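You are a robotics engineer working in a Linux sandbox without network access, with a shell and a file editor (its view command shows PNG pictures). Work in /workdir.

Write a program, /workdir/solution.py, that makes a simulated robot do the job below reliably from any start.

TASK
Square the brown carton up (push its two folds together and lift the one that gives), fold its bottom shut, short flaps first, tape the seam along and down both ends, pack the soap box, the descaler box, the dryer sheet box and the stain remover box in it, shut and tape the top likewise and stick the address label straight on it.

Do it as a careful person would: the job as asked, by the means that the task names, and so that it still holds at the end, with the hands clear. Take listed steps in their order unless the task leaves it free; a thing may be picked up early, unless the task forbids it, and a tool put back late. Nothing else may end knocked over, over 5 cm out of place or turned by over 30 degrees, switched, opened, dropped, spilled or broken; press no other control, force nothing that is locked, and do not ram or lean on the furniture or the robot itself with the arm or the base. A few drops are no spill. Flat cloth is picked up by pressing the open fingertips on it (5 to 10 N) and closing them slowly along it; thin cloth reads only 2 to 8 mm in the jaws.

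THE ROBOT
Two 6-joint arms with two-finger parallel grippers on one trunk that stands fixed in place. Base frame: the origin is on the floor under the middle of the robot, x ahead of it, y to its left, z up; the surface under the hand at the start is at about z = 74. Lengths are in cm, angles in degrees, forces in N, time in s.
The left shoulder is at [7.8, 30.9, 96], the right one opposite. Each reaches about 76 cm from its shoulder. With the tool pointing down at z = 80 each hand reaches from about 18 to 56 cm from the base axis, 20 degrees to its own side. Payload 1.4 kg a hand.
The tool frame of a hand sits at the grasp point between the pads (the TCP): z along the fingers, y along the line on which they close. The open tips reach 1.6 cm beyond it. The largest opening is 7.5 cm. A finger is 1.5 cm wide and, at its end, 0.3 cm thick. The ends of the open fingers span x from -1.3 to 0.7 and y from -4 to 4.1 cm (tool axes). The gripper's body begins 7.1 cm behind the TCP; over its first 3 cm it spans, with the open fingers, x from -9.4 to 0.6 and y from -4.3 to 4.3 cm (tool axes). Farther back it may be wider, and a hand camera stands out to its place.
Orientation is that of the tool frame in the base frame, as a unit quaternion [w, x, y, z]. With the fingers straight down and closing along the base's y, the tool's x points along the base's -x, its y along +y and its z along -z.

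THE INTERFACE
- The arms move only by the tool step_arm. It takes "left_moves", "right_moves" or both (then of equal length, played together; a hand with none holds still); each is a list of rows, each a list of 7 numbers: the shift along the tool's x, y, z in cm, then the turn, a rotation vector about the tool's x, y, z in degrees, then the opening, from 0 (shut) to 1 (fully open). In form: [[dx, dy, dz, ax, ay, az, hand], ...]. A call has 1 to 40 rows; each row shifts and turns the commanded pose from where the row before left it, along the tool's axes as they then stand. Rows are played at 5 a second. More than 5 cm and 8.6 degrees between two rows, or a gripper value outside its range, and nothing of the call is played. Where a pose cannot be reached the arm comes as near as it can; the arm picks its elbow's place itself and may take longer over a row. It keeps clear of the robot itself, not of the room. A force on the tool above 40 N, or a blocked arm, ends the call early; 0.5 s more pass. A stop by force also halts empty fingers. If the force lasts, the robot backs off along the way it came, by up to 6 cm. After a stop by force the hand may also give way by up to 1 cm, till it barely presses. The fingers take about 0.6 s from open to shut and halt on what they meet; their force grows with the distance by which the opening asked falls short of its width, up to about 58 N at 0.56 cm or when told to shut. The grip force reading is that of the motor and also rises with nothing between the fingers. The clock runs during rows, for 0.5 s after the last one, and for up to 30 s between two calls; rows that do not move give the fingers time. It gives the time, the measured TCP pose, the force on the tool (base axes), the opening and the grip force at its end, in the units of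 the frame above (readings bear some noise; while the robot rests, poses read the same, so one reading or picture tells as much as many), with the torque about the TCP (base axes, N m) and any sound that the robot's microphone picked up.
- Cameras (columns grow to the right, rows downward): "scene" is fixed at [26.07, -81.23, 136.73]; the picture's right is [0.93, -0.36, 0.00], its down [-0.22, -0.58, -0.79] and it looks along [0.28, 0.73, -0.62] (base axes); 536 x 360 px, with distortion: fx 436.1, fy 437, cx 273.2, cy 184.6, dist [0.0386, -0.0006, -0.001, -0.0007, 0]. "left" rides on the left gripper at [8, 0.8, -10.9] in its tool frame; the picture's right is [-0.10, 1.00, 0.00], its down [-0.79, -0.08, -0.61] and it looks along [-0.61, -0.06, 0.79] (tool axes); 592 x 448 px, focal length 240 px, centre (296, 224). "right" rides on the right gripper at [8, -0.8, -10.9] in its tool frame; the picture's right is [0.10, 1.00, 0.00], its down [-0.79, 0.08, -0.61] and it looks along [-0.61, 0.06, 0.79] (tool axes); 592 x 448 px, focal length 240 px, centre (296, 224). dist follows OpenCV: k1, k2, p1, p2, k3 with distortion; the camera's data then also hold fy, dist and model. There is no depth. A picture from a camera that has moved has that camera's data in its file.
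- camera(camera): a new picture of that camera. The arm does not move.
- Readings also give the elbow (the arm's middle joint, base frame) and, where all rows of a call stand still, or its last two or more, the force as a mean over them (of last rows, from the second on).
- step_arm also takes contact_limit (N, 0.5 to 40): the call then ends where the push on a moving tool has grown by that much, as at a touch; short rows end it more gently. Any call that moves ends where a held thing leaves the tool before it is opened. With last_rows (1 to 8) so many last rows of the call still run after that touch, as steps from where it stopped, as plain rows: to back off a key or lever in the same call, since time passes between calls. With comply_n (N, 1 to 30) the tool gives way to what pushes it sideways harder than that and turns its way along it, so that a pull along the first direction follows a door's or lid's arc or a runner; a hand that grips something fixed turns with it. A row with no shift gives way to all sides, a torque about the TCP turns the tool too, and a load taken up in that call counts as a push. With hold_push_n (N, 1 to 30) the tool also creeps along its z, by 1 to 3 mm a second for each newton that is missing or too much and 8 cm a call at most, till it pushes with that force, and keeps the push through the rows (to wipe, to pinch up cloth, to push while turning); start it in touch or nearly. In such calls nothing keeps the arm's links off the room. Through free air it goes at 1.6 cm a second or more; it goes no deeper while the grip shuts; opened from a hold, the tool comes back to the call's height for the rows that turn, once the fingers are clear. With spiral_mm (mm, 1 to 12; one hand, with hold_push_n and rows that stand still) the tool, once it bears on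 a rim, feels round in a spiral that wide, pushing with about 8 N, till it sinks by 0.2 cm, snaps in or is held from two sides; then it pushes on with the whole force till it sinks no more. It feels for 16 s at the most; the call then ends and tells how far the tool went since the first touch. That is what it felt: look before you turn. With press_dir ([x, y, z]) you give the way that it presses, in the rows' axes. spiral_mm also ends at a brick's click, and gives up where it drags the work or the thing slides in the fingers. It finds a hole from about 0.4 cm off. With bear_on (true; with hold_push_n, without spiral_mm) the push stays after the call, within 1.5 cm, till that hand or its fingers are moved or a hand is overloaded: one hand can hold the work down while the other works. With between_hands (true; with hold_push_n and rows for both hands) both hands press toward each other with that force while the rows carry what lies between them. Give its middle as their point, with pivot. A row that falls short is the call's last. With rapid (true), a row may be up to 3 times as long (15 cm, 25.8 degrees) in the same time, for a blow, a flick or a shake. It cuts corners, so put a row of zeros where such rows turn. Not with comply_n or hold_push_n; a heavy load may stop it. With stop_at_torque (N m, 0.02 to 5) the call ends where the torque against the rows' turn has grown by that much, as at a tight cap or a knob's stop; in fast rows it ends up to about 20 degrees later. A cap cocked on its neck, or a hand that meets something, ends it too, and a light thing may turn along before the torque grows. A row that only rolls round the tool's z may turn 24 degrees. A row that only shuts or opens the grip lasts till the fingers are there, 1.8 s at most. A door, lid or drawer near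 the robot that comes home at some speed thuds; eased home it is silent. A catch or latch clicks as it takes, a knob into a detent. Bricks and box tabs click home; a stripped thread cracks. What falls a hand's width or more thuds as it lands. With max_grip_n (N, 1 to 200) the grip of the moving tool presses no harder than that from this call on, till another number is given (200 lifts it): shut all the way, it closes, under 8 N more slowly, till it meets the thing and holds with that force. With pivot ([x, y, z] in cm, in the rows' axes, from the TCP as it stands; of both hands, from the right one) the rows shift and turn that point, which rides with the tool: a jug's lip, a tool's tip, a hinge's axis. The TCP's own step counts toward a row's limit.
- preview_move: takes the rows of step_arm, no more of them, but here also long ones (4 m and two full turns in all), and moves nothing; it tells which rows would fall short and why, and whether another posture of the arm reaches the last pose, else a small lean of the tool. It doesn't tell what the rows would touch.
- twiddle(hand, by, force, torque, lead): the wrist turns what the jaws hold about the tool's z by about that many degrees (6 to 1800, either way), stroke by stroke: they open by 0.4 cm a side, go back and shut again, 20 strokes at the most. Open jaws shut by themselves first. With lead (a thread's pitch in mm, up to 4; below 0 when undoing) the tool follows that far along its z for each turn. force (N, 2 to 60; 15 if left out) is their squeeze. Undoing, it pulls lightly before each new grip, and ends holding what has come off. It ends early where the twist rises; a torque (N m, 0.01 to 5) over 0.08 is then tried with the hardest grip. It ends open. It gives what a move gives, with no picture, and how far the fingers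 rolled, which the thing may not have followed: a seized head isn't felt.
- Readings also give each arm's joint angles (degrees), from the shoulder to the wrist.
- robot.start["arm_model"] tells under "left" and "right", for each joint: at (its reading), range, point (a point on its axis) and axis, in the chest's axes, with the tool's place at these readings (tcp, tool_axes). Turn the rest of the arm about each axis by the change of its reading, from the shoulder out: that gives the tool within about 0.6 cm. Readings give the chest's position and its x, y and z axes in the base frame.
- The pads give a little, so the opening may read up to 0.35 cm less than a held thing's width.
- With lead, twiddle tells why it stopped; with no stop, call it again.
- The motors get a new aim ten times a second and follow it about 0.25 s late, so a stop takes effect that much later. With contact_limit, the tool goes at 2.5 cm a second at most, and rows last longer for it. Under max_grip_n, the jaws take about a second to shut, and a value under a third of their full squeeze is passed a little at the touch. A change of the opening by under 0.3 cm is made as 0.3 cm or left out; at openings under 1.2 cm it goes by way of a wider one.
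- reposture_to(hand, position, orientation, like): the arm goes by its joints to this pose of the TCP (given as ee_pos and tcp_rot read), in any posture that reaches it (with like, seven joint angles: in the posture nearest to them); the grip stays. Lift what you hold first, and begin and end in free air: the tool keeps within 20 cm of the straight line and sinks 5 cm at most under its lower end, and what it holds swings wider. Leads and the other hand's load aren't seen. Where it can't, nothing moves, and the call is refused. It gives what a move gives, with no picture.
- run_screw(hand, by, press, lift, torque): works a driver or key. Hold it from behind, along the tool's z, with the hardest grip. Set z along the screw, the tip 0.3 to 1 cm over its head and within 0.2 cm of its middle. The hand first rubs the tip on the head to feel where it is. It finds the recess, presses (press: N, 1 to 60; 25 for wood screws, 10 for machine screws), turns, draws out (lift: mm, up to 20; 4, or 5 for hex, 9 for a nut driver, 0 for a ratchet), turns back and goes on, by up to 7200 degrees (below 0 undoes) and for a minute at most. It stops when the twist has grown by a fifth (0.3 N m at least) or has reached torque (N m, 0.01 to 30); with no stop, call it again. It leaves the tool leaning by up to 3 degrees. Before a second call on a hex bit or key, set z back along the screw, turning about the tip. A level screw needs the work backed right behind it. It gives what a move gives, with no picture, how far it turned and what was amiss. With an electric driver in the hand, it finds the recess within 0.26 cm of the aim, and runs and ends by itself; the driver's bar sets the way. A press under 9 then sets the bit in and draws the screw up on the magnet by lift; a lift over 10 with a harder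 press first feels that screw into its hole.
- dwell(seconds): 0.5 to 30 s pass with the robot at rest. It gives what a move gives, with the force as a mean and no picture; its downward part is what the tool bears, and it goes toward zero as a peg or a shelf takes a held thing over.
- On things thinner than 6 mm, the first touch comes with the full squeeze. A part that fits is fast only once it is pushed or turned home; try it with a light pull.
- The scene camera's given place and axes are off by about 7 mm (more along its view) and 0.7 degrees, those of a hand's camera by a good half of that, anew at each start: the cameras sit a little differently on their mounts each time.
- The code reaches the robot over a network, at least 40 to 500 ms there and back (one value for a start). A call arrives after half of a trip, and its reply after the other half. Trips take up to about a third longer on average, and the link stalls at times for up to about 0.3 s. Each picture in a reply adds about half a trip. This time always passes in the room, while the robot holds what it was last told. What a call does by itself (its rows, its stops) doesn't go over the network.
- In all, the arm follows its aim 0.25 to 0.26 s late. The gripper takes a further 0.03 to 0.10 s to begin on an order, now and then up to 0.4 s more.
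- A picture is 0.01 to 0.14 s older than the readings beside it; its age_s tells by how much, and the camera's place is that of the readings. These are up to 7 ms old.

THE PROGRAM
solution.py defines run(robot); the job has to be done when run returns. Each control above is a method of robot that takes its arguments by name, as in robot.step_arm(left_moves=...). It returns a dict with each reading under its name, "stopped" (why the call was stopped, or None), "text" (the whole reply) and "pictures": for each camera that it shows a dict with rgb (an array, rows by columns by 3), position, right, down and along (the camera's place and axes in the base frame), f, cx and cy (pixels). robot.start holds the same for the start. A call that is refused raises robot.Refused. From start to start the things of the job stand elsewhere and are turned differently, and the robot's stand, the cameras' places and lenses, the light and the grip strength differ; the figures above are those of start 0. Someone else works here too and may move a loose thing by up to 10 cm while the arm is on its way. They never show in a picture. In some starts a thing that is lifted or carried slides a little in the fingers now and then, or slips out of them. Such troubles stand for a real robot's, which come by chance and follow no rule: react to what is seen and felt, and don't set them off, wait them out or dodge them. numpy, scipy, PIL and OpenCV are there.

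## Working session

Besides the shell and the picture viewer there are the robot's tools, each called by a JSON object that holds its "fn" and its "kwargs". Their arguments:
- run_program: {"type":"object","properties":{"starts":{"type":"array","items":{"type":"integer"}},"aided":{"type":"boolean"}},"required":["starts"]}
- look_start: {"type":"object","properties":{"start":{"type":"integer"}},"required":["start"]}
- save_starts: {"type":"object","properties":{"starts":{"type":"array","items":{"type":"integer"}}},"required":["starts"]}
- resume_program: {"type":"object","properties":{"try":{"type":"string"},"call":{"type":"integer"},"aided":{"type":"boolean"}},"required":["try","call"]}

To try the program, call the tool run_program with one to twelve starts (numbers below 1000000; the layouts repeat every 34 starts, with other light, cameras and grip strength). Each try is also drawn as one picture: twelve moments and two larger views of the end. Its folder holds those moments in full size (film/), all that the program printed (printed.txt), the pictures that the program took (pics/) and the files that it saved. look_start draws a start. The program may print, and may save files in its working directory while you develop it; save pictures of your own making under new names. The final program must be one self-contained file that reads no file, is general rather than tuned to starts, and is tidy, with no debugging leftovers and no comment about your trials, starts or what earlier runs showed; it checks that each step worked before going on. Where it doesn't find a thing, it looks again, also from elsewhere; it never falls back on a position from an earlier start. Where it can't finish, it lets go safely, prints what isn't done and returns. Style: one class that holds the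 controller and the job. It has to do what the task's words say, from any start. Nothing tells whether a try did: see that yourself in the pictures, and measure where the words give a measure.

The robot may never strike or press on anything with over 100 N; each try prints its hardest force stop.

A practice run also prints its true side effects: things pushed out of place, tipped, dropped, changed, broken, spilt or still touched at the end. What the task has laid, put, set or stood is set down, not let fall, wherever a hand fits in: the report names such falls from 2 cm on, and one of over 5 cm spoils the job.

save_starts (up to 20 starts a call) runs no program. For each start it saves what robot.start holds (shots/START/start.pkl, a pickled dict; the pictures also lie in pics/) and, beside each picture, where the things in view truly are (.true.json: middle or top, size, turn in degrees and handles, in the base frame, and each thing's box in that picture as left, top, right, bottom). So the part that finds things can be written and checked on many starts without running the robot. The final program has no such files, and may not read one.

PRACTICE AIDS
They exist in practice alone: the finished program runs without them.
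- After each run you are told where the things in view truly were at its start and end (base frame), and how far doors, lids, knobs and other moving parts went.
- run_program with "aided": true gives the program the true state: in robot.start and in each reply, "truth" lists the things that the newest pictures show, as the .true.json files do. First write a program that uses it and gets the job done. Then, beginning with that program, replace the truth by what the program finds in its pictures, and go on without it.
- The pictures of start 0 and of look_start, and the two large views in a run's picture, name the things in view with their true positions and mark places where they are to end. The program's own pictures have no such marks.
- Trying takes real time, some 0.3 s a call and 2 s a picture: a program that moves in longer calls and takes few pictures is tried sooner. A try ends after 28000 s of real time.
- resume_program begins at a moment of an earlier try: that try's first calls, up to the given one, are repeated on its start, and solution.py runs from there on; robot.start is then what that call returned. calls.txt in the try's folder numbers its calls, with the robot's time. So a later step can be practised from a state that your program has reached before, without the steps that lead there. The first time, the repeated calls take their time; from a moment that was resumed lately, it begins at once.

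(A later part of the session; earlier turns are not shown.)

```bash
cd /workdir; sed -n 1,330p src/e_job.py
```

```text
    # ------------------------------------------------------------------ the carton's state

    def set_carton(self, centre=None, axes=None, skew=None, upper=None, lower=None):
        """Note the carton's pose, its skew from square and the flap angles at its two ends."""
        for name, value in (('centre', centre), ('axes', axes), ('skew', skew), ('upper', upper), ('lower', lower)):
            if value is not None:
                setattr(self, name, value)
        high, low = (HALF_HIGH + 0.3 + FLAP * max(0, cos(min(flaps))) for flaps in (self.upper, self.lower))
        half = vec(HALF_LONG + 0.2 + HALF_SHORT * abs(sin(self.skew)), HALF_SHORT * cos(self.skew) + 0.3, (high + low) / 2)
        self.obstacles['carton'] = (self.centre + self.axes[:, 2] * (high - low) / 2, self.axes, half)

    def at(self, u, v, w):
        """A point of the carton, measured from the middle between the upper short flaps' hinges."""
        return self.centre + self.axes @ vec(u, v, w + SHORT_HINGE)

    def choose(self, hand, options, poses, ignore=(), room=1.5):
        """Of the (cost, option) pairs, the best one whose poses (tip, axes, opening) are in reach and clear."""
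        best, best_cost = None, np.inf
        for cost, option in sorted(options, key=lambda pair: pair[0]):
            trouble = 0
            for p, axes, opening in poses(option):
                q, margin = inverse(hand, p - axes @ TIP, axes)
                gap = self.clearance(hand, q, opening, ignore) if margin > 2 else -np.inf
                trouble = max(trouble, 0.015 * max(0, 18 - margin)**2 + 3 * max(0, room - gap)**2)
                if cost + trouble >= best_cost:
                    break
            else:
                best, best_cost = option, cost + trouble
        self.chosen_cost = best_cost
        return best

    # ------------------------------------------------------------------ squaring up

    def square_up(self):
        for spread in (1.45, 1.0, 1.9, 0.6, 1.45, 2.3):
            if self.open_tube(spread):
                return
            self.find_flat_carton()
        raise RuntimeError('the folds did not give')

    def open_tube(self, spread):
        """Push the folds together, lift the right one and bend the creases past square."""
        frame = rot(Z, heading(self.axes[:, 0]) - 90)
        left_fold = vec(*self.centre[:2], TABLE) + 18 * frame[:, 1]

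        def place(x, y, z):
            return left_fold + frame @ vec(x, y, z)

        options = [(0.1 * abs(x) + 0.04 * abs(tilt - 35) + 0.05 * abs(ahead), (x, frame @ rot(X, -tilt) @ down(0, ahead)))
                   for x in (0, -1.5, 1.5, -3, 3) for tilt in (35, 28, 42) for ahead in (0, 10, -10)]
        choice = self.choose(LEFT, options, lambda o: [(place(o[0], y, 0.3), o[1], 0) for y in (0, 1.5)], ('carton', 'table'))
        if choice is None:
            raise RuntimeError('the left fold is out of reach')
        x, left_axes = choice
        right_axes = frame @ rot(X, 25) @ down()
        corner = TIP + (spread / 2 + 0.3) * Y
        seam = (spread + 0.6) * sin(25)

        def left(y, force=ZERO):
            return pushing(LEFT, place(x, y, 0.2), left_axes, frame @ force - 3 * Z)

        def right(y, z, force):
            return pushing(RIGHT, place(x / 2, y, z), right_axes, frame @ force, point=corner)

        def both(lefts, rights, **options):
            rights = [(p + r @ (TIP - corner), r) for p, r in rights]
            return self.move(left=lefts, right=rights, **options)

        self.travel(LEFT, place(x, 1.5, 6), left_axes, 0)
        self.travel(RIGHT, place(x / 2, -37.7, 6), right_axes, spread / 7.5, corner)
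        both([(place(x, 1.5, 1.2), left_axes), left(1.5)], [right(-37.7, seam + 1, ZERO), right(-37.7, seam, -3 * Z)], step=1)
        both([left(0.2, -3 * Y)], [right(-36, seam, 3 * Y - 2 * Z)], step=0.5, wait=2)
        contact = frame.T @ (self.tip(RIGHT, corner) - left_fold)
        start = frame.T @ (self.tip(LEFT) - left_fold)
        span = norm(contact - start)
        if not 35 < span < 37.6:
            self.leave_folds()
            return False

        def arc(angle, force, radius=15):
            p = contact + vec(0, 15 - radius * cos(angle), radius * sin(angle) - 15 * sin(2))
            return p[1], p[2], force * (start - p) * vec(0, 1, 1) / norm(start - p)

        steps = [(2, 12), (2, 27), (6, 27), (12, 27), (20, 22), (32, 15)]
        for part in (steps[:2], steps[2:4], steps[4:]):
            both([left(start[1], -(force - 2) * Y) for _, force in part], [right(*arc(*s)) for s in part], step=1, wait=2)
        if norm(self.tip(RIGHT, corner) - self.tip(LEFT)) > span - 0.6:
            both([left(start[1], -5 * Y)], [right(*arc(2, 5))], step=1)
            self.leave_folds()
            return False
        steps = [(45, 8), (60, 4), (75, 2), (90, 1), (105, 1), (118, 1)]
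        both([left(start[1], -force * Y) for _, force in steps], [right(*arc(a, f, 14.5)) for a, f in steps], step=1.2, wait=1)
        self.move(left=[(place(x, 5, 6), left_axes), (place(x, 15, 15), left_axes)])
        both(None, [right(*arc(a, 0, 14)[:2], -3 * Z) for a in (126, 134, 140)], step=1, wait=10)
        both(None, [right(*arc(a, 0, 14.8)) for a in range(130, 59, -10)], step=1.5)
        self.set_carton(place(0, -11.5, HALF_SHORT + 0.15), skew=10)
        self.see_carton()
        return True

    def leave_folds(self):
        outward = self.axes[:, 0]
        self.move(left=[(self.tip(LEFT) + outward, None), (self.tip(LEFT) + outward + 8 * Z, None)],
                  right=[(self.tip(RIGHT) - outward, None), (self.tip(RIGHT) - outward + 8 * Z, None)], step=1.5)

    def bring_to_work_spot(self):
        """Slide the lying tube, held low between the fingertips, to the free part of the table."""
        yaw, centre = heading(self.axes[:, 0]), vec(*self.centre[:2], TABLE)
        centre = centre + self.axes[:, 0] * HALF_SHORT * sin(self.skew)
        goal = vec(self.spot[0] + 1, self.spot[1], TABLE)

        def holds(t, out, force):
            frame = rot(Z, yaw + (FOLD_YAW - yaw) * t)
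            middle = centre + (goal - centre) * t + 1.5 * Z
            tools = {LEFT: (1, frame @ rot(Y, 38) @ down(-90)), RIGHT: (-1, frame @ rot(Y, -48) @ down(-90))}
            return {hand: (*pushing(hand, middle + frame @ X * side * (HALF_LONG + 0.3 + out) + Z * out, axes,
                                    -frame @ X * side * force), 0) for hand, (side, axes) in tools.items()}

        def go(*states, **options):
            way = [holds(*state) for state in states]
            self.move(**{hand: [w[hand] for w in way] for hand in OTHER}, **options)

        for hand, (p, axes, _) in holds(0, 5, 0).items():
            self.travel(hand, p, axes, 0)
        go((0, 1.5, 0), (0, 0, 0), (0, 0, 5), step=1, wait=1)
        go(*[(t, 0, 5) for t in (0.25, 0.5, 0.75, 1)], step=1.5, turn=4, wait=1)
        go((1, 0, 0), (1, 1.5, 0), (1, 6, 0), step=1.5)
        axes = rot(Z, FOLD_YAW) @ rot(X, -90)
        self.set_carton(goal - axes[:, 0] * HALF_SHORT * sin(self.skew) + Z * (self.centre[2] - TABLE), axes)
        self.see_carton()

    def stand_up(self):
        """Lift the lying tube by its upper bottom flap and stand it on its other end."""
        frame = rot(Z, heading(self.axes[:, 0]) - 90)
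        reach = HALF_HIGH + FLAP
        pivot = vec(*self.centre[:2], TABLE) + frame @ vec(reach, -5 - HALF_SHORT * sin(self.skew), 0)
        edge = vec(-2 * reach, 0, 2 * HALF_SHORT * cos(self.skew) - 0.2)

        def tool(pitch):
            return frame @ rot(Y, pitch - 90) @ down(90, 33)

        def scoop(pitch):
            opening = 1 - pitch / 50
            return (pivot + frame @ (rot(Y, pitch) @ edge + rot(Y, 45) @ vec(3.7, 0, 3.75 * opening)), tool(45), opening)

        first = scoop(0)[0] - 1.2 * Z
        self.travel(LEFT, self.at(24, -8, 0), down(-70, 50), 1)
        self.travel(RIGHT, first - 8 * tool(45)[:, 2] + Z, tool(45), 1)
        self.move(right=[(first - 6 * tool(45)[:, 2], None), (first, None)], step=1.5)
        self.move(right=[scoop(pitch) for pitch in range(5, 46, 5)], step=2, wait=1)
        self.grip(RIGHT, 0)
        if not 0.15 < self.gap(RIGHT) < 0.6:
            raise RuntimeError('the flap was missed')
        held = scoop(45)[0]
        end = vec(self.spot[0] + HALF_SHORT, self.spot[1] - 5, TABLE + 2 * reach - 3.7)
        self.move(right=[(held + vec(-3, 0, 2), tool(53)), (end + vec(-2, 0, 3.5), tool(75)),
                         (end + 1.5 * Z, down(FOLD_YAW, 33))], step=1.5, turn=4, wait=1)
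        self.move(right=(end, None), step=1, wait=1)
        self.set_carton(vec(*self.spot, TABLE + reach) + Y * HALF_SHORT * sin(self.skew), rot(Z, FOLD_YAW))
        self.see_carton()

    # ------------------------------------------------------------------ folding

    def fold(self, hand, hinge, inward, tool, end, hold, force=2.5, ease=9.5):
        """Push a flap over with the fingertips, following it round, while the other hand holds the carton.

        tool(angle) gives the hand's axes and its place along the hinge, hold(angle) the other hand's
        place, axes and moment. Easing off now and then lets a flap that rubs square the tube.
        """
        other, along, radius, pad = OTHER[hand], np.cross(Z, inward), 5.9, 0.5
        angle = eased = stalls = radial_fix = side_fix = 0
        hold_fix = ZERO

        def ray(a):
            return inward * sin(a) + Z * cos(a)

        def aim(a, push):
            p = hinge + ray(a) * radius - ray(a + 90) * pad + along * side
            goal, r = pushing(hand, p, axes, push, max_lag=9)
            return p, (goal + ray(a) * radial_fix + along * side_fix, r, 0)

        while angle < end - 4:
            target = min(end, angle + (10 if angle < 30 else 18))
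            axes, side = tool(target)
            push = force * ray((angle + target) / 2 + 90)
            p, goal = aim(target, push)
            held, held_axes, moment = hold(target)
            reaction = -push * vec(1, 1, 0)
            p_other, r_other = pushing(other, held, held_axes, reaction - 2 * Z, np.cross(p - held, reaction) + moment)
            ways = {hand: goal, other: (p_other + hold_fix, r_other, 0)}
            if not self.move(**ways, step=1.2, turn=5, wait=1):
                force -= 3
            drift = (self.tip(other) - held) * vec(1, 1, 0)
            hold_fix = hold_fix - 0.6 * drift
            d = self.tip(hand) - hinge - drift
            found_radius = np.sqrt(max(1, (d @ inward)**2 + d[2]**2 - pad**2))
            found = heading((d[2], d @ inward)) + heading((found_radius, pad))
            force = np.clip(force + 2 * np.radians(target - found) * radius, 0, 12)
            radial_fix = np.clip(radial_fix + 0.6 * (radius - found_radius), -1.5, 1.5)
            side_fix += 0.5 * (side - d @ along)
            stalls = stalls + 1 if found < angle + 3 else 0
            angle = max(found, 0)
            if stalls >= 6:
                return False
            if force > ease and angle > max(30, eased + 8):
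                eased, force = angle, force - 2
                self.move(**{**ways, hand: aim(angle, 2 * inward)[1]}, step=2, wait=2)
        return True

    def far_flap_grip(self, angle, u=6.5):
        """Where the left hand pinches the far flap, near its left end."""
        flap = self.axes @ rot(X, -angle)
        return self.at(0, -7.5, 0.35) + flap @ vec(u, -0.15, 4), flap @ down(180, 69)

    def fold_flaps(self):
        """Fold the short flaps, then crease the long ones over them. The right hand holds the far flap."""
        if self.skew:
            self.set_carton(self.centre + self.axes @ vec(-sin(self.skew), 1 - cos(self.skew), 0) * HALF_SHORT)
        g, at = self.axes, self.at
        u, v = g[:, 0], g[:, 1]
        held = (self.aim[RIGHT][0] + self.aim[RIGHT][1] @ TIP, self.aim[RIGHT][1], ZERO)

        def left_tool(a):
            return g @ down(200, np.interp(a, (25, 70), (52, 33))), np.interp(a, (58, 90), (5.5, 3.2))

        self.travel(LEFT, at(18, -4, 7), left_tool(0)[0], 0)
        self.move(left=pushing(LEFT, at(11.3 + 2 * sin(self.skew), -5.5, 5.9), left_tool(0)[0], -u), step=1.2, wait=1)
        if not self.fold(LEFT, at(HALF_LONG, 0, 0), -u, left_tool, 125, lambda a: held):
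            raise RuntimeError('the left flap stuck')
        self.move(left=[(at(7, 1, 3), left_tool(0)[0]), (at(15, 0, 7), None)], right=held[:2])
        self.set_carton(skew=0, upper=(69, 0, 0, 0))

        self.move(left=[(*self.far_flap_grip(0, 15), 0.6), self.far_flap_grip(0)], wait=1)
        self.move(left=(None, None, 0), right=(None, None, 0.5), wait=3)
        if not 0.15 < self.gap(LEFT) < 0.6:
            raise RuntimeError('the far flap was missed')

        def right_tool(a):
            return (g @ down(np.interp(a, (40, 80), (-30, -8)), np.interp(a, (25, 70), (50, 36))),
                    np.interp(a, (40, 90), (-3, 0.6)))

        self.move(right=[(held[0] + 2 * Z - u, g @ down(-15, 30)), (held[0] + 5 * Z - 3 * u, g @ down(-35, 35)),
                         (at(-14, -4, 8.5), g @ down(-35, 50), 0), (at(-11.8, -3, 5.9), None)])
        if not self.fold(RIGHT, at(-HALF_LONG, 0, 0), u, right_tool, 112, lambda a: (*self.far_flap_grip(0), ZERO)):
            raise RuntimeError('the right flap stuck')

        def roll(angle, moment):
            return pushing(LEFT, *self.far_flap_grip(angle), -4 * Z, -u * moment)

        def press(along, height, force=0):
            return pushing(RIGHT, at(along, 0.6, height), g @ down(-8, 36), -force * Z)

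        def near_tool(a):
            return g @ down(-75, np.interp(a, (30, 80), (50, 35))), 0

        def giving_way(a):
            angle = np.interp(a, (35, 65), (64, 42))
            return (*self.far_flap_grip(angle), -u * (angle - 35))

        # The far flap, tipped a little, keeps the right flap down while the left one is pressed.
        self.move(left=roll(15, 30), step=1, turn=4, wait=1)
        self.move(right=[press(-5.5, 3.5), press(5, 3.5), press(5, -0.5, 6)], step=2, wait=1)
        self.move(left=roll(47, 45), step=1, turn=4, wait=1)
        self.move(right=[press(5, 3), (at(0, 2, 9), g @ down(-30, 40))], step=2)
        self.move(left=roll(64, 42), right=[(at(-2, 10, 10), near_tool(0)[0]), (at(-3, 9, 6.5), None)], turn=4)
        if not self.fold(RIGHT, at(-3, 7.5, 0.35), -v, near_tool, 88, giving_way, force=4, ease=20):
            raise RuntimeError('the near flap stuck')
        self.move(left=self.far_flap_grip(36), right=[(at(-3, 2, 2), near_tool(90)[0]), (at(-3, 5, 6), None), (at(-3, 8, 9), None)])
        self.set_carton(upper=(86, 86, 36, 44))

    def turn_for_taping(self):
        """Turn the carton by its far flap, so that each hand has its own side of the seam."""
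        self.travel(RIGHT, vec(self.spot[0] - 6, self.spot[1] - 20, 99), down(20, 35), 1)
        start, yaw = self.centre, heading(self.axes[:, 0])
        goal = vec(self.spot[0] + 1, self.spot[1], start[2])
        way = []
        for t in (0.25, 0.5, 0.75, 1):
            self.set_carton(start + (goal - start) * t, rot(Z, yaw + (TAPE_YAW - yaw) * t))
            way.append(self.far_flap_grip(36))
        self.move(left=way, step=1.5, turn=4, wait=2)
        self.grip(LEFT, 0.4)
        self.move(left=[self.far_flap_grip(36, 14), (self.at(18, -6, 8), None)])
        self.see_carton()

    # ------------------------------------------------------------------ taping

    def set_gun(self, origin, yaw):
        self.gun = (vec(*origin[:2], TABLE + GUN_HEIGHT), yaw)
        self.obstacles['gun'] = (self.gun[0] + rot(Z, yaw) @ GUN_MIDDLE, rot(Z, yaw), vec(15.5, 6.5, GUN_HEIGHT))

    def gun_grasp(self, grip):
        frame = rot(Z, self.gun[1])
        return self.gun[0] + frame @ grip[0], frame @ grip[1]

    def grasp_gun(self, grip):
        p, axes = self.gun_grasp(grip)
        self.travel(RIGHT, p - 10 * axes[:, 2], axes, 1)
        self.see_gun()
        p, axes = self.gun_grasp(grip)
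        self.move(right=[(p - 6 * axes[:, 2], axes), (p, None)], step=1.5, wait=1)
        self.grip(RIGHT, 0)
        if not 1.7 < self.gap(RIGHT) < 2.7:
            raise RuntimeError('the tape gun was missed')

    def release_gun(self):
        self.grip(RIGHT, 1)
        self.move(right=(self.tip(RIGHT) - 10 * self.aim[RIGHT][1][:, 2], None))

    def turn_gun(self, origin, yaw):
        """Slide the gun, lying on the table, to this pose."""
        self.grasp_gun(GUN_TURNING_GRIP)
        start, start_yaw = self.gun
        middles = [o + rot(Z, a) @ GUN_MIDDLE for o, a in (self.gun, (origin, yaw))]
        way = []
        for t in (0, 1 / 3, 2 / 3, 1):
            a = start_yaw + (yaw - start_yaw) * t
            self.set_gun(middles[0] + (middles[1] - middles[0]) * t - rot(Z, a) @ GUN_MIDDLE, a)
            p, axes = self.gun_grasp(GUN_TURNING_GRIP)
            way.append(pushing(RIGHT, p + 0.2 * Z, axes, 3 * Z, rot(Z, a) @ (-20 * Y)))
        self.move(right=way + [self.gun_grasp(GUN_TURNING_GRIP)], step=1, turn=4, wait=1)
        self.release_gun()

    def gun_aim(self, roller, gun_axes, force=ZERO, borne=1):
        """Aim for the roller of the held gun; the hand bears this share of its weight."""
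        axes = gun_axes @ self.held_gun.T
        weight = Z * GUN_WEIGHT * borne
        return pushing(RIGHT, roller, axes, force + weight, np.cross(gun_axes @ (GUN_MASS_CENTRE - ROLLER), weight), self.roller)

    def take_gun(self):
        origin, yaw = self.gun
```

```bash
cd /workdir; sed -n 330,610p src/e_job.py
```

```text
        origin, yaw = self.gun
        for turn in range(0, 70, 3):
            frame = rot(Z, yaw + turn)
            place = origin + (rot(Z, yaw) - frame) @ GUN_MIDDLE
            axes = frame @ GUN_GRIP[1]
            if inverse(RIGHT, place + frame @ GUN_GRIP[0] - axes @ TIP, axes)[1] > (12 if turn else 5):
                break
        if turn:
            self.turn_gun(place, yaw + turn)
        self.grasp_gun(GUN_GRIP)
        self.held_gun = GUN_GRIP[1].T
        self.roller = self.held_gun @ (ROLLER - GUN_GRIP[0]) + TIP
        frame = rot(Z, self.gun[1])
        lying = self.gun[0] + frame @ ROLLER
        self.move(right=[self.gun_aim(lying + Z * z, frame) for z in (2, 12)], point=self.roller, step=2)
        del self.obstacles['gun']
        self.load[RIGHT] = np.column_stack([(GUN_BALLS[:, :3] - ROLLER) @ self.held_gun.T + self.roller, GUN_BALLS[:, 3]])

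    def put_gun_down(self):
        frame = rot(Z, self.gun[1])
        lying = self.gun[0] + frame @ ROLLER
        self.travel(RIGHT, *self.gun_aim(lying + 12 * Z, frame), point=self.roller, speed=0.7)
        self.move(right=self.gun_aim(lying + 2 * Z, frame), point=self.roller, step=2)
        self.move(right=[self.gun_aim(lying + 0.5 * Z, frame), self.gun_aim(lying, frame, borne=0)], point=self.roller, step=0.5, wait=2)
        self.load[RIGHT] = np.zeros((0, 4))
        self.set_gun(*self.gun)
        self.release_gun()

    def roll(self, *way):
        """Lead the roller through (u, w, lean, push along u, push down), making good what the tape holds back."""
        for u, w, lean, along, onto in way:
            goal, push = self.at(u, 0, LID + w), self.axes[:, 0] * along - Z * onto
            free = np.eye(3) - np.outer(push, push) / max(push @ push, 1e-9)
            self.drag = free @ self.drag
            for attempt in range(3):
                aim = self.gun_aim(goal + self.drag, working_gun(heading(self.axes[:, 0]), lean), push)
                self.move(right=aim, point=self.roller, step=0.8, wait=1)
                error = free @ (goal - self.tip(RIGHT, self.roller))
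                self.drag = np.clip(self.drag + 0.7 * error, -3, 3)
                if norm(error) < 0.6:
                    break

    def tape_seam(self):
        """Roll tape up the right end, along the seam and down the left end."""
        self.take_gun()
        wall, self.drag = HALF_LONG + 1.45, ZERO
        self.travel(RIGHT, *self.gun_aim(self.at(-wall - 5, 0, -4), working_gun(heading(self.axes[:, 0]), 10)),
                    point=self.roller, speed=0.7)
        across = self.axes @ down(180, 42)
        self.travel(LEFT, self.at(8, 0, 10), across, 1)
        self.move(left=[(self.at(6, 0, 6.6), None), (self.at(6, 0, 3.6), None),
                        (*pushing(LEFT, self.at(6, 0, 0.9), across, -15 * Z - 3 * self.axes[:, 0], max_lag=11), 0.4)], step=1, wait=2)
        self.set_carton(upper=SHUT)
        self.see_carton()
        self.roll((-wall - 1, -4.5, 10, 0, 0), (-wall, -4.5, 10, 5.5, 0), (-wall, -3, 14, 5.5, 0), (-wall, -1.5, 18, 5.5, 0), (-wall, -1, 20, 1, 0),
                  (-wall, 2.2, 25, 0, 0), (-9.8, 2.2, 25, 0, 0), (-9.8, 1.3, 25, 0, 4), (-7.5, 1.3, 25, 0, 6), (-5, 1.3, 25, 0, 6))
        self.move(left=[(self.at(6, 0, 1.2), across), (self.at(9, 0, 2.4), None), (self.at(17, -2, 3.5), None, 0)], step=2)
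        beside = self.axes @ down(132, 60, -60)
        self.travel(LEFT, self.at(7, -5.6, 4), beside)
        self.move(left=[(self.at(7, -5.6, 1.5), None), pushing(LEFT, self.at(7, -5.6, 0.8), beside, -12 * Z, max_lag=11)], step=1, wait=1)
        self.roll((-1, 1.3, 36, 0, 6), (3, 1.3, 44, 0, 6), (7, 1.3, 48, 0, 6), (10, 1.3, 48, 0, 5),
                  (wall + 0.7, 1, 48, 0, 0), (wall + 0.7, -1.2, 48, 0, 0),
                  (wall, -1.2, 48, -5.5, 0), (wall, -2.5, 48, -5.5, 0), (wall, -3.8, 48, -5.5, 0), (wall, -5, 48, -5.5, 0))
        self.drag = ZERO
        self.roll((wall, -5, 48, -1, 0), (wall + 2, -5, 48, 0, 0), (wall + 10, -4, 42, 0, 0), (wall + 7, 2, 40, 0, 0), (wall - 2, 5, 35, 0, 0))
        self.move(left=[(self.at(7, -5.6, 2.6), beside), (self.at(12, -10, 6), None)])
        self.put_gun_down()

    # ------------------------------------------------------------------ turning over

    def carry(self, way):
        """Take the carton between the fingertips, by its short walls, and lead it through the states
        (middle between the tips, yaw, turn of the hands about that line, squeeze, push down)."""
        sides, tools, fix = {LEFT: 1, RIGHT: -1}, {}, {LEFT: ZERO, RIGHT: ZERO}

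        def place(hand, middle, yaw, out=0):
            return middle + rot(Z, yaw) @ X * sides[hand] * (HALF_LONG + 0.7 + out) + Z * max(0, 1.5 * (out - 1.5))

        def hold(hand, tool, middle, yaw, turn, squeeze=0, weight=0, out=0):
            p, axes = place(hand, middle, yaw, out), rot(Z, yaw) @ rot(X, turn) @ tool
            if squeeze:
                p, axes = pushing(hand, p, axes, -rot(Z, yaw) @ X * sides[hand] * squeeze - Z * weight / 2, max_lag=12)
            return p + fix[hand] * bool(squeeze), axes, 0

        def go(*states, wait=0):
            self.move(**{hand: [hold(hand, tools[hand], *state) for state in states] for hand in sides}, step=1, turn=4, wait=wait)
            middle, yaw = states[-1][:2]
            for hand in sides:
                error = place(hand, middle, yaw) - self.tip(hand)
                fix[hand] = np.clip(fix[hand] + 0.5 * rot(Z, yaw) @ (error @ rot(Z, yaw) * vec(0, 1, 1)), -2, 2)

        first, last = (*way[0][:3], 0, 0), (*way[-1][:3], 0, 0)
        for hand, side in sides.items():
            options = [(0.05 * abs(lean - 42) + 0.03 * abs(ahead) + 0.02 * abs(roll),
                        rot(Y, side * lean) @ rot(X, -ahead) @ down(-90, 0, roll))
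                       for lean in (42, 34, 50, 58) for ahead in (0, 15, -15, 30, 45, 60) for roll in (0, -25, 25, -50, 50)]
            tests = [(*first, 4), (*last, 4)] + way[::-1]
            tools[hand] = self.choose(hand, options, lambda tool: (hold(hand, tool, *state) for state in tests),
                                      ignore=('carton', 'arm'), room=2.5)
            if tools[hand] is None:
                raise RuntimeError(f'the {hand} hand cannot reach the side of the carton')
        for hand in sides:
            self.travel(hand, *hold(hand, tools[hand], *first, 4))
        go((*first, 1.5), first, (*first[:3], 2), wait=1)
        for state in way:
            go(state, wait=1)
        go(last, (*last, 1.5), (*last, 4))

    def shift(self, place, yaw, height):
        """Set the carton down at another place and heading, holding it at this height."""
        start, end, start_yaw = vec(*self.centre[:2], TABLE + height), vec(*place, TABLE + height), heading(self.axes[:, 0])
        way = [(start + (end - start) * t + Z * lift, start_yaw + (yaw - start_yaw) * t, 0, 6)
               for t, lift in ((0, 0), (0.05, 0.7), (0.5, 0.7), (1, 0.7), (1, 0))]
        self.carry(way)
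        self.set_carton(vec(*place, self.centre[2]), rot(Z, yaw - start_yaw) @ self.axes)
        self.see_carton()

    def quarter_turn(self, arm):
        """Turn the carton away from the robot, held at its centre of mass, which lies at arm from its far edge."""
        yaw, landed = heading(self.axes[:, 0]), rot(Y, 90) @ arm
        start = self.centre + 1.1 * self.axes[:, 2]
        start[2] = TABLE + arm[2]
        edge = vec(self.spot[0] + 2 - landed[0], self.spot[1], TABLE)
        way = [(start, yaw, -54, 4), (start, yaw, -54, 7)]
        for angle in (0, 20, 40, 60, 75, 90):
            ray = rot(Y, angle) @ arm
            middle = edge + vec(max(ray[0], (rot(Y, 60) @ arm)[0]), 0, ray[2] + 1.2 * (angle < 70))
            way.append((middle, FOLD_YAW, min(1.2 * angle, 72) - 54, 7, 2 * (angle > 70)))
        self.carry(way)
        return middle

    def turn_over(self):
        """Turn the carton twice by a quarter, so that its open end is up."""
        high, wide = 11.5, HALF_SHORT + 0.2
        self.shift((self.spot[0] - 2, self.spot[1]), FOLD_YAW, high)
        middle = self.quarter_turn(vec(-wide, 0, high))
        self.set_carton(middle + 1.1 * X, rot(Z, FOLD_YAW) @ rot(X, -90), upper=OPEN, lower=SHUT)
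        self.see_carton()
        middle = self.quarter_turn(vec(high - 2 * HALF_HIGH - FLAP - 0.2, 0, wide))
        self.set_carton(middle - 1.1 * Z, rot(Z, FOLD_YAW))
        self.see_carton()

    # ------------------------------------------------------------------ the boxes

    def set_box(self, name, place, yaw):
        self.obstacles[name] = (vec(*place[:2], TABLE + BOXES[name][2] / 2), rot(Z, yaw), BOXES[name] / 2)

    def box_grips(self, packing):
        """Ways to take a box: (cost, (tip's place along the box, tilt, its heading, misalignment, lean across))."""
        if packing:
            return [(0, (-2.3, -23, turn, 0, 0)) for turn in (0, 180)]
        return [(0.03 * abs(tilt - 10) + 0.3 * abs(along) + 0.004 * skew**2 + 0.008 * lean**2, (along, tilt, turn, skew, lean))
                for along in (0.5, -1.5, 2) for tilt in (10, 25, 40, 53) for turn in (0, 180)
                for skew in (0, 15, -15, 30, -30) for lean in (0, 12, -12, 24, -24)]

    def box_poses(self, name, centre, frame, grip):
        """Tip poses above and at a box, and the box's pose in the hand once the jaws have aligned it."""
        along, tilt, turn, skew, lean = grip
        _, width, height = BOXES[name]
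        held = frame @ rot(Z, turn + skew) @ rot(X, lean)
        axes = held @ down(0, tilt)
        rise = max(1.6, height - 2, 0.6 + 0.03 * tilt) + 0.02 * abs(lean)
        tip = centre + frame @ rot(Z, turn) @ X * along + Z * (rise - height / 2)
        opening = min(1, (width + 2.2 + 0.06 * (abs(skew) + abs(lean))) / 7.5)
        back = Z * 7 if tilt < 30 else Z * 5 - 4 * axes[:, 2]
        return [(tip + back, axes, opening), (tip, axes, opening)], (axes.T @ (centre - tip) * vec(1, 0, 1), axes.T @ held)

    def plan_grasp(self, hand, name, packing=False, pose=None):
        centre, frame = pose or self.obstacles[name][:2]
        return self.choose(hand, self.box_grips(packing), lambda grip: self.box_poses(name, centre, frame, grip)[0][::-1],
                           ignore=(name, 'arm'), room=0.6)

    def take_box(self, hand, name, packing=False):
        """Grasp and lift a box. Returns its pose in the hand, or None if that did not work."""
        for look in range(3):
            grip = self.plan_grasp(hand, name, packing)
            if grip is None:
                return None
            planned = self.obstacles[name][0]
            above, _ = self.box_poses(name, *self.obstacles[name][:2], grip)[0]
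            self.travel(hand, above[0] + 3 * Z, *above[1:])
            self.see_box(hand, name)
            if norm(self.obstacles[name][0] - planned) < 2:
                break
        grip = self.plan_grasp(hand, name, packing) or grip
        (above, at), (offset, turn) = self.box_poses(name, *self.obstacles[name][:2], grip)
        self.move(**{hand: [above, at]}, step=1.5, wait=1)
        self.grip(hand, 0, max_grip_n=BOX_GRIP)
        self.move(**{hand: (at[0] + 8 * Z, None)}, step=2)
        if abs(self.gap(hand) - BOXES[name][1]) > 0.7:
            self.move(**{hand: (at[0], None)}, step=2)
            self.move(**{hand: [at, at, at, above]}, step=2)
            return None
        del self.obstacles[name]
        self.load[hand] = np.array([[*(TIP + offset + turn[:, 0] * side * 2), 3.2] for side in (-1, 1)])
        return offset, turn

    def drop_pose(self, held, centre, frame, opening=0):
        axes = frame @ held[1].T
        return centre - axes @ held[0], axes, opening

    def let_go(self, hand, name, spare):
        self.load[hand] = np.zeros((0, 4))
        self.move(**{hand: (None, None, (BOXES[name][1] + spare) / 7.5)}, wait=3)

    def move_box(self, hand, name, places):
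        """Take a box to the best of the (cost, (x, y, yaw)) places that is free."""
        held = self.take_box(hand, name)
        if held is None:
            return False
        height, opening = TABLE + BOXES[name][2] / 2 + 0.3, min(1, (BOXES[name][1] + 2) / 7.5)

        def poses(place):
            return [self.drop_pose(held, vec(*place[:2], height + rise), rot(Z, place[2]), opening) for rise in (0, 7)]

        place = self.choose(hand, [(cost, (x, y, yaw + turn)) for cost, (x, y, yaw) in places for turn in (0, 180)],
                            poses, ignore=('table', 'arm'), room=1)
        if place is None:
            raise RuntimeError(f'there is no free place for the {name}')
        at, above = poses(place)
        self.travel(hand, *above[:2])
        self.move(**{hand: at[:2]}, step=1.5, wait=1)
        self.let_go(hand, name, 2)
        self.set_box(name, place, place[2])
        self.move(**{hand: (above[0] + 2 * Z, None)}, step=2)
        return True

    def handover_places(self, name):
        """Places beside the carton from which the right hand can take a box for packing."""
        places = []
        for x in np.arange(self.table_edge + 6, 47, 3):
            for y in np.arange(-4, 9, 3):
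                for yaw in (-30, -45, -15):
                    pose = (vec(x, y, TABLE + BOXES[name][2] / 2), rot(Z, yaw))
                    if self.plan_grasp(RIGHT, name, True, pose):
                        places.append((self.chosen_cost + 0.05 * abs(y), (x, y, yaw)))
        return places

    def put_in(self, name, held, end, side):
        """Lower a box into one quarter of the carton, the hand leaning towards the carton's middle."""
        _, width, height = BOXES[name]
        along = self.axes @ rot(Z, 90 + 90 * end)

        def pose(u, v, rise, lean):
            frame = along @ rot(X, -lean * side * end)
            edge = self.centre + self.axes @ vec(u * end, v * side, 0)
            edge[2] = TABLE + FLOOR + rise
            return self.drop_pose(held, edge + frame @ vec(0, -side * end * width / 2, height / 2), frame)[:2]

        way = [pose(3.2, -width / 2, 18.5, -14 * side), pose(3.2, -width / 2, 8, 0), pose(5.1, 1.2, 5, 20), pose(5.1, 1.4, 0.4, 20)]
        self.travel(RIGHT, *way[0])
        self.move(right=way[1:], step=1.2, turn=5, wait=1)
        self.let_go(RIGHT, name, 0.9)
        self.move(right=way[-2::-1], step=1.5, turn=5)

    def pack(self):
        slots = [(1, -1), (-1, -1), (1, 1), (-1, 1)]
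        for attempt in range(16):
            waiting = [name for name in BOXES if name in self.obstacles]
            if not waiting:
                return
            ready = [name for name in waiting if self.obstacles[name][0][1] < 11
                     and self.plan_grasp(RIGHT, name, True) and self.chosen_cost < 3]
            if ready:
                self.park(LEFT)
                held = self.take_box(RIGHT, ready[0], packing=True)
                if held:
                    self.put_in(ready[0], held, *slots.pop(0))
                continue
            name = min(waiting, key=lambda n: norm(self.obstacles[n][0][:2] - (self.table_edge + 12, 0)))
            self.park(RIGHT)
            self.move_box(LEFT, name, self.handover_places(name))
        raise RuntimeError('not all boxes could be packed')

    def park(self, hand):
        p, axes = PARKED[hand]
        if norm(self.tip(hand) - p) > 3:
            self.travel(hand, p, axes, 1)
```

```bash
cd /workdir; cat dev/harness.py dev/mock.py dev/build.py dev/layouts.py dev/out.sh dev/viz.py
```

```text
"""Development harness: logging, checkpoints, truth in place of vision, mock robot."""
import sys,os,pickle,glob,time,traceback,inspect
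sys.path.insert(0,'/workdir/dev')
import job
from job import *
np.set_printoptions(precision=1,suppress=True,linewidth=220)
SKIP=('robot','reading','T','random')
def carton_truth(T,lastn=None):
    M={'':(0,-7.6,0),'back wall':(0,7.6,0),'left wall':(10.65,0,0),'right wall':(-10.65,0,0)}
    for e,k in(('bottom',-1),('top',1)):
        M.update({f'front {e} flap':(0,-7.5,5.05*k),f'back {e} flap':(0,7.5,5.05*k),f'left {e} flap':(10.6,0,4.7*k),f'right {e} flap':(-10.6,0,4.7*k)})
    ns=[t['n'] for n,t in T.items() if n.startswith('brown carton') and 'inside' not in n]
    ok=[k for k in ns if ns.count(k)>=4]
    if not ok: return None
    nn=max(ok); a,b=[],[]
    for k,m in M.items():
        t=T.get(('brown carton '+k).strip())
        if t and t['n']>=nn: a.append(m); b.append(t['pivot'] if 'flap' in k else t['centre'])
    a,b=np.array(a),np.array(b); sh0=0
    for k,f in(('left wall',1),('right wall',1),('back wall',-1)):
        t=T.get('brown carton '+k)
        if t and t['n']>=nn: sh0=np.radians(t['now']-90)*f
    def model(sh): q=a.copy(); q[:,0]+=a[:,1]*np.sin(sh); q[:,1]*=np.cos(sh); return q
    q=model(sh0); R0=Rotation.align_vectors(b-b.mean(0),q-q.mean(0))[0]
    res=lambda x:np.r_[(x[3:6]+Rotation.from_rotvec(x[:3]).apply(model(x[6]))-b).ravel(),(x[6]-sh0)*(30 if sh0 else .05)]
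    x=least_squares(res,np.r_[R0.as_rotvec(),b.mean(0),sh0]).x; R=Rotation.from_rotvec(x[:3]).as_matrix()
    fl={''.join(w[0] if w!='bottom' else 'B' for w in n.split()[2:-1]):t['now'] for n,t in sorted(T.items()) if t['n']>=nn and n.endswith('flap')}
    return x[3:6],R,-np.degrees(x[6]),fl,nn
def flat_truth(T):
    """centre and heading of u (to the left) of the flat carton"""
    M={'':(0,7.5),'back wall':(0,-7.5),'left wall':(0,10.5),'right wall':(0,-10.5)}
    for e,k in(('bottom',-1),('top',1)):
        M.update({f'front {e} flap':(8.9*k,7.5),f'back {e} flap':(8.9*k,-7.5),f'left {e} flap':(8.5*k,10.5),f'right {e} flap':(8.5*k,-10.5)})
    a,b=[],[]
    for k,m in M.items():
        t=T.get(('brown carton '+k).strip())
        if t: a.append(complex(*m)); b.append(complex(*t['centre'][:2]))
    a,b=np.array(a),np.array(b); r=((b-b.mean())*np.conj(a-a.mean())).sum(); r/=abs(r); c=b.mean()-r*a.mean()
    return vec(c.real,c.imag,TABLE+0.5),np.degrees(np.angle(r))+90
class Proxy:
    def __init__(s,robot,n=0):
        s.r=robot; s.n=n; s.start=robot.start; s.T={}; s.Refused=robot.Refused; s.note(robot.start); s.mock=type(robot).__name__=='Mock'; s.t0=time.time()
    def note(s,r):
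        for t in r.get('truth',[]): s.T[t['name']]=dict(t,n=s.n)
    def carton(s):
        c=carton_truth(s.T)
        if c is None or c[4]!=s.n: return ''
        p,R,sk,fl,_=c
        return f' C{p} y{heading(R[:,0]):.0f} uz{np.degrees(np.arcsin(R[2,0])):.0f} w{heading((np.cross(R[:,0],Z)@R[:,2],R[2,2])):.0f} sk{sk:.0f} '+' '.join(f'{k}{v:.0f}' for k,v in fl.items() if abs(v)>2.5 and not 86.5<v<92)
    def where(s):
        return '/'.join(f'{f.function}:{f.lineno}' for f in inspect.stack(0)[2:] if f.filename.endswith('job.py') and f.function not in('play','move','run','<lambda>','work'))[:60]
    def camera(s,camera):
        r=s.r.camera(camera=camera); s.n+=1; s.note(r)
        if not s.mock:
            with open('shots.pkl','ab') as o: pickle.dump(dict(n=s.n,camera=camera,where=s.where(),T=s.T,state=s.p.state(),reading={k:v for k,v in s.p.reading.items() if k not in('pictures','truth')},pic=r['pictures'][camera]),o)
        return r
    def step_arm(s,**kw):
        p=s.p; warn=''; aim=dict(p.aim)
        for h in OTHER:
            P,R,g=aim[h]
            for row in kw.get(h+'_moves',[]): P,R,g=P+R@row[:3],R@spin(row[3:6]),row[6]
            aim[h]=(P,R,g)
        old_aim=p.aim; p.aim=aim
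        try: return s.step2(kw)
        finally: p.aim=old_aim
    def step2(s,kw):
        p=s.p; warn=''
        for h in OTHER:
            if h+'_moves' in kw:
                m=inverse(h,*p.aim[h][:2])
                if m[1]<3: warn+=f' !!{h} margin {m[1]:.0f} {m[0]}'
                if s.mock:
                    c=p.clearance(h,m[0],p.aim[h][2],ignore=list(p.obstacles)+['table'])
                    if c<0:
                        a,ra=p.balls(h,m[0],p.aim[h][2]); b,rb=p.balls(OTHER[h],p.joints(OTHER[h]),p.aim[OTHER[h]][2])
                        D=norm(a[:,None]-b[None])-ra[:,None]-rb; i,j=np.unravel_index(D.argmin(),D.shape)
                        warn+=f' !!{h} arms {D.min():.1f} ball {i}/{len(a)} {a[i]} vs {j}/{len(b)} trunk {min((box_distance(a,t)-ra).min() for t in TRUNK):.1f}'
        r=s.r.step_arm(**kw); s.n+=1; s.note(r); old=p.reading; p.reading=r
        o=f'#{s.n} {s.where()}'
        for h in OTHER:
            if h+'_moves' in kw: o+=f' {h[0].upper()}{p.tip(h)} e{norm(p.pose(h)[0]-p.aim[h][0]):.1f} F{norm(p.force(h)):.0f} g{p.gap(h):.2f}'
        extra={k:v for k,v in r.items() if not k.startswith(('left_','right_','chest')) and k not in('t','text','truth','pictures','arm_model','stops so far') and 'joints allow' not in k and v}
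        if not s.mock:
            print(o+s.carton()+warn,str(extra)[:200] if extra else '')
            with open('log.pkl','ab') as f: pickle.dump((s.n,dict(p.aim),{k:v for k,v in r.items() if k!='pictures'}),f)
        elif warn: print(o+warn)
        return r
class Mock:
    mock=True
    class Refused(Exception): pass
    def __init__(s,n):
        from viz import truth
        s.start=pickle.load(open(f'/workdir/shots/{n%34}/start.pkl','rb')); s.start['truth']=list(truth(n).values()); s.rows=0
    def step_arm(s,**k):
        r={a:b for a,b in s.start.items() if a not in('truth','pictures')}; r['stopped']=None; r['text']=''
        for h in OTHER:
            p,R,g=s.p.aim[h]; q=Rotation.from_matrix(R).as_quat(); r[h+'_ee_pos']=list(p); r[h+'_tcp_rot']=[q[3],*q[:3]]
            for row in k.get(h+'_moves',[]):
                assert norm(row[:3])<=5 and norm(row[3:6])<=8.6,row
        s.rows+=max(len(k.get(h+'_moves',[])) for h in OTHER)
        return r
    def camera(s,camera): return {'pictures':s.start['pictures']}
class Dev(Packer):
    """truth in place of vision"""
    def __init__(s,robot,load=None):
        px=Proxy(robot); px.p=s
        if px.mock: robot.p=s
        Packer.__init__(s,px)
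        if load:
            d=pickle.load(open(load,'rb')); px.n=d.pop('n'); T=d.pop('T'); px.T={**T,**{k:dict(v,n=px.n) for k,v in px.T.items()}} if not px.mock else T
            r=d.pop('reading'); s.__dict__.update(d)
            if px.mock or 'left_ee_pos' not in s.reading: s.reading=r
    def state(s): return {k:v for k,v in s.__dict__.items() if k not in SKIP}
    def save(s,name):
        if s.robot.mock: return
        pickle.dump(dict(s.state(),n=s.robot.n,T=s.robot.T,reading={k:v for k,v in s.reading.items() if k!='pictures'}),open(f'{name}.pkl','wb')); print('CKPT',name,'call',s.robot.n)
    def shoot(s,*cams):
        for c in cams: s.robot.camera(camera=c)
    def see_carton(s,*a,**k):
        if s.robot.mock: return
        if s.pictures: s.shoot('scene')
        p,R,sk,fl,n=carton_truth(s.robot.T)
        if n<s.robot.n-1: print('   stale truth',n)
        for flip in (np.diag([1,1,1]),np.diag([1,-1,-1]),np.diag([-1,-1,1]),np.diag([-1,1,-1])):
            if np.trace(s.axes.T@R@flip)>2: break
        R=R@flip; yaw=heading(R[:,0]); sk=sk*(-flip[0,0]*flip[1,1])
        print('   saw carton off',p-s.centre,'yaw %.1f skew %.1f->%.1f'%(yaw-heading(s.axes[:,0]),s.skew,sk))
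        s.set_carton(p,rot(Z,yaw-heading(s.axes[:,0]))@s.axes,sk)
    pictures=False
    def see_gun(s,*a,**k):
        if s.robot.mock: return
        s.shoot('right'); t=s.robot.T.get('red tape gun')
        if t and t['n']==s.robot.n:
            print('   saw gun off',vec(*t['handles'][0])-s.gun[0],t['yaw']-s.gun[1]); s.set_gun(t['handles'][0],t['yaw'])
    def see_box(s,hand,name):
        if s.robot.mock: return
        s.shoot(hand); t=s.robot.T.get(name)
        if t['n']<s.robot.n: print('   stale box',t['n'])
        else:
            print('   saw',name,'off',vec(*t['centre'])-s.obstacles[name][0],'%.0f'%wrap(t['yaw']-heading(s.obstacles[name][1][:,0]),180)); s.set_box(name,t['centre'],t['yaw'])
    def survey(s):
        T=s.robot.T
        for n in BOXES: s.set_box(n,T[n]['centre'],T[n]['yaw'])
        t=T['address label']; s.label=(vec(*t['centre']),t['yaw']+90)
        f=rot(Z,t['yaw']+90); s.obstacles['feeder']=(vec(*t['centre'][:2],TABLE+3.75)+f@X*2.6,f,vec(5.9,6,3.75))
    def gap(s,h):
        if not s.robot.mock: return Packer.gap(s,h)
        f=inspect.stack(0)[1].function
        return 2.2 if 'gun' in f else BOXES[inspect.stack(0)[1].frame.f_locals['name']][1] if 'box' in f else 0.3
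    def choose(s,hand,options,poses,*a,**k):
        o=Packer.choose(s,hand,options,poses,*a,**k)
        if inspect.stack(0)[2].function not in('handover_places','<listcomp>','pack') and (s.verbose or s.chosen_cost>4): print('   chose',inspect.stack(0)[1].function,hand,'cost %.1f'%s.chosen_cost,'base',[round(c,2) for c,x in options if x is o])
        return o
    verbose=True
    def fold(s,hand,hinge,inward,tool,end,hold,**k):
        return Packer.fold(s,hand,hinge,inward,tool,end,hold,**k)
def stages(p,names):
    for n in names:
        p.save(n); print('==',n)
        try: getattr(p,n)()
        except RuntimeError as e:
            print('FAILED',n,e); return False
    p.save('end'); return True
import sys,importlib.util,time,os; sys.path.insert(0,'/workdir/dev'); os.chdir('/workdir/tmp')
from harness import Mock
sp=importlib.util.spec_from_file_location('sol','/workdir/solution.py'); m=importlib.util.module_from_spec(sp); sp.loader.exec_module(m)
for a in sys.argv[1:]:
    t=time.time(); r=Mock(int(a)); print('START',a); m.run(r); print('calls',r.p.robot.n,'rows',r.rows,'cpu %.0f'%(time.time()-t))
import glob,sys
src=''.join(open(f).read() for f in sorted(glob.glob('/workdir/src/*.py')))
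open('/workdir/dev/job.py','w').write(src)
import sys; sys.path.insert(0,'/workdir/dev')
from harness import *
from viz import truth
def layout(n):
    T=truth(n); o={}
    for k,t in T.items(): t['n']=0
    o['carton']=flat_truth(T)
    for k in list(BOXES)+['address label','red tape gun','carton leaflet']:
        if k in T: o[k]=(vec(*T[k]['centre']),T[k]['yaw'],T[k].get('size'))
    o['others']=[(k,vec(*t['centre']),t.get('yaw',0),t.get('size')) for k,t in T.items() if 'carton' not in k and k not in o and 'centre' in t]
    return o
if __name__=='__main__':
    S=2.6; W,H=int(130*S),int(85*S); im=np.full((H*6,W*6,3),255,np.uint8)
    col={'soap box':(0,200,230),'descaler box':(200,80,0),'dryer sheet box':(180,100,255),'stain remover box':(0,140,0),'address label':(60,60,60),'red tape gun':(0,0,220),'carton leaflet':(180,180,180)}
    for n in range(34):
        o=layout(n); t=im[n//6*H:(n//6+1)*H,n%6*W:(n%6+1)*W]
        def px(p): return (int((55-p[1])*S),int((92-p[0])*S))
        def rect(c,yaw,sx,sy,color):
            cv2.fillPoly(t,[np.array([px(c+rot(Z,yaw)@vec(a*sx/2,b*sy/2,0)) for a,b in((1,1),(1,-1),(-1,-1),(-1,1))])],color)
        rect(*o['carton'],36,24.8,(90,140,190))
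        for k,c in col.items():
            if k in o: rect(o[k][0],o[k][1],*o[k][2][:2],c)
        for k,c,y,s in o['others']:
            if s: rect(c,y,*s[:2],(220,200,200))
        for h in OTHER: cv2.circle(t,px(MOUNT[h]),int(51*S),(200,200,200),1)
        cv2.line(t,px((40,55)),px((40,-75)),(230,230,230),1); cv2.line(t,px((0,0)),px((92,0)),(230,230,230),1)
        cv2.putText(t,str(n),(3,14),0,.5,(0,0,0),1); cv2.rectangle(t,(0,0),(W-1,H-1),(0,0,0),1)
    cv2.imwrite('/workdir/tmp/m.png',im)
#!/bin/bash
# print the log of the newest run (or of the given ones)
cd /workdir/runs; d=${1:-$(ls -d */ | tail -1)}; grep -v '^truly' $d/printed.txt | cut -c1-${2:-230}
import sys; sys.path.insert(0,'/workdir/dev')
from kin import *
import cv2,json,pickle
from mont import mont
def loadpic(f):
    p=json.load(open(f[:-4]+'.json')); p={k:(np.array(v) if isinstance(v,list) else v) for k,v in p.items()}
    p['rgb']=cv2.imread(f)[:,:,::-1].copy(); return p
def proj(p,P):
    P=np.atleast_2d(P)-p['position']
    x,y,z=P@p['right'],P@p['down'],P@p['along']
    z=np.maximum(z,0.5)
    x=x/z;y=y/z
    if 'dist' in p:
        k1,k2,p1,p2,k3=p['dist']; r2=x*x+y*y; f=1+k1*r2+k2*r2*r2
        x,y=x*f+2*p1*x*y+p2*(r2+2*x*x),y*f+p1*(r2+2*y*y)+2*p2*x*y
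    return np.stack([p['f']*x+p['cx'],p.get('fy',p['f'])*y+p['cy']],1)
def backz(p,uv,z):
    uv=np.atleast_2d(uv).astype(float)
    d=(uv[:,0:1]-p['cx'])/p['f']*p['right']+(uv[:,1:2]-p['cy'])/p.get('fy',p['f'])*p['down']+p['along']
    return p['position']+d*((z-p['position'][2])/d[:,2:3])
def truth(s):
    T={}
    for c in ['scene','right','left']:
        for t in json.load(open(f'/workdir/shots/{s%34}/pics/000_{c}.true.json'))['things']: T[t['name']]=t
    return T
def boxedges(c,size,R):
    S=[np.array(c)+R@(np.array(size)/2*A(i,j,k)) for i in(-1,1) for j in (-1,1) for k in (-1,1)]
    return [(S[a],S[b]) for a in range(8) for b in range(a) if bin(a^b).count('1')==1]
def draw(p,im,edges,col=(0,255,0),s=1):
    for a,b in edges:
        P=np.linspace(a,b,8)
        if ((P-p['position'])@p['along']).min()<1: continue
        uv=(proj(p,P)+0.5)*s-0.5
        cv2.polylines(im,[(uv*16).astype(np.int32)],False,col,1,cv2.LINE_AA,4)
def truthedges(T):
    E=[]
    for n,t in T.items():
        if n.endswith(('box','label')): E+=boxedges(t['centre'],t['size'],rot(Z,t['yaw']))
    t=T['brown carton inside'];R=rot(Z,t['yaw']);c=A(*t['top'][:2],74.6)+R@A(7.5,4.45,0)
    E+=boxedges(c,(36,24.8,1.1),R)
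    return E
if __name__=='__main__':
    ims=[]
    for s in [0,1,2,3,4,5,6,7,9]:
        p=loadpic(f'/workdir/shots/{s}/pics/000_right.png'); im=p['rgb'][:,:,::-1].copy()
        draw(p,im,truthedges(truth(s))); ims.append(im[60:330])
    mont(ims,3,'/workdir/tmp/m.png',0.9)
```

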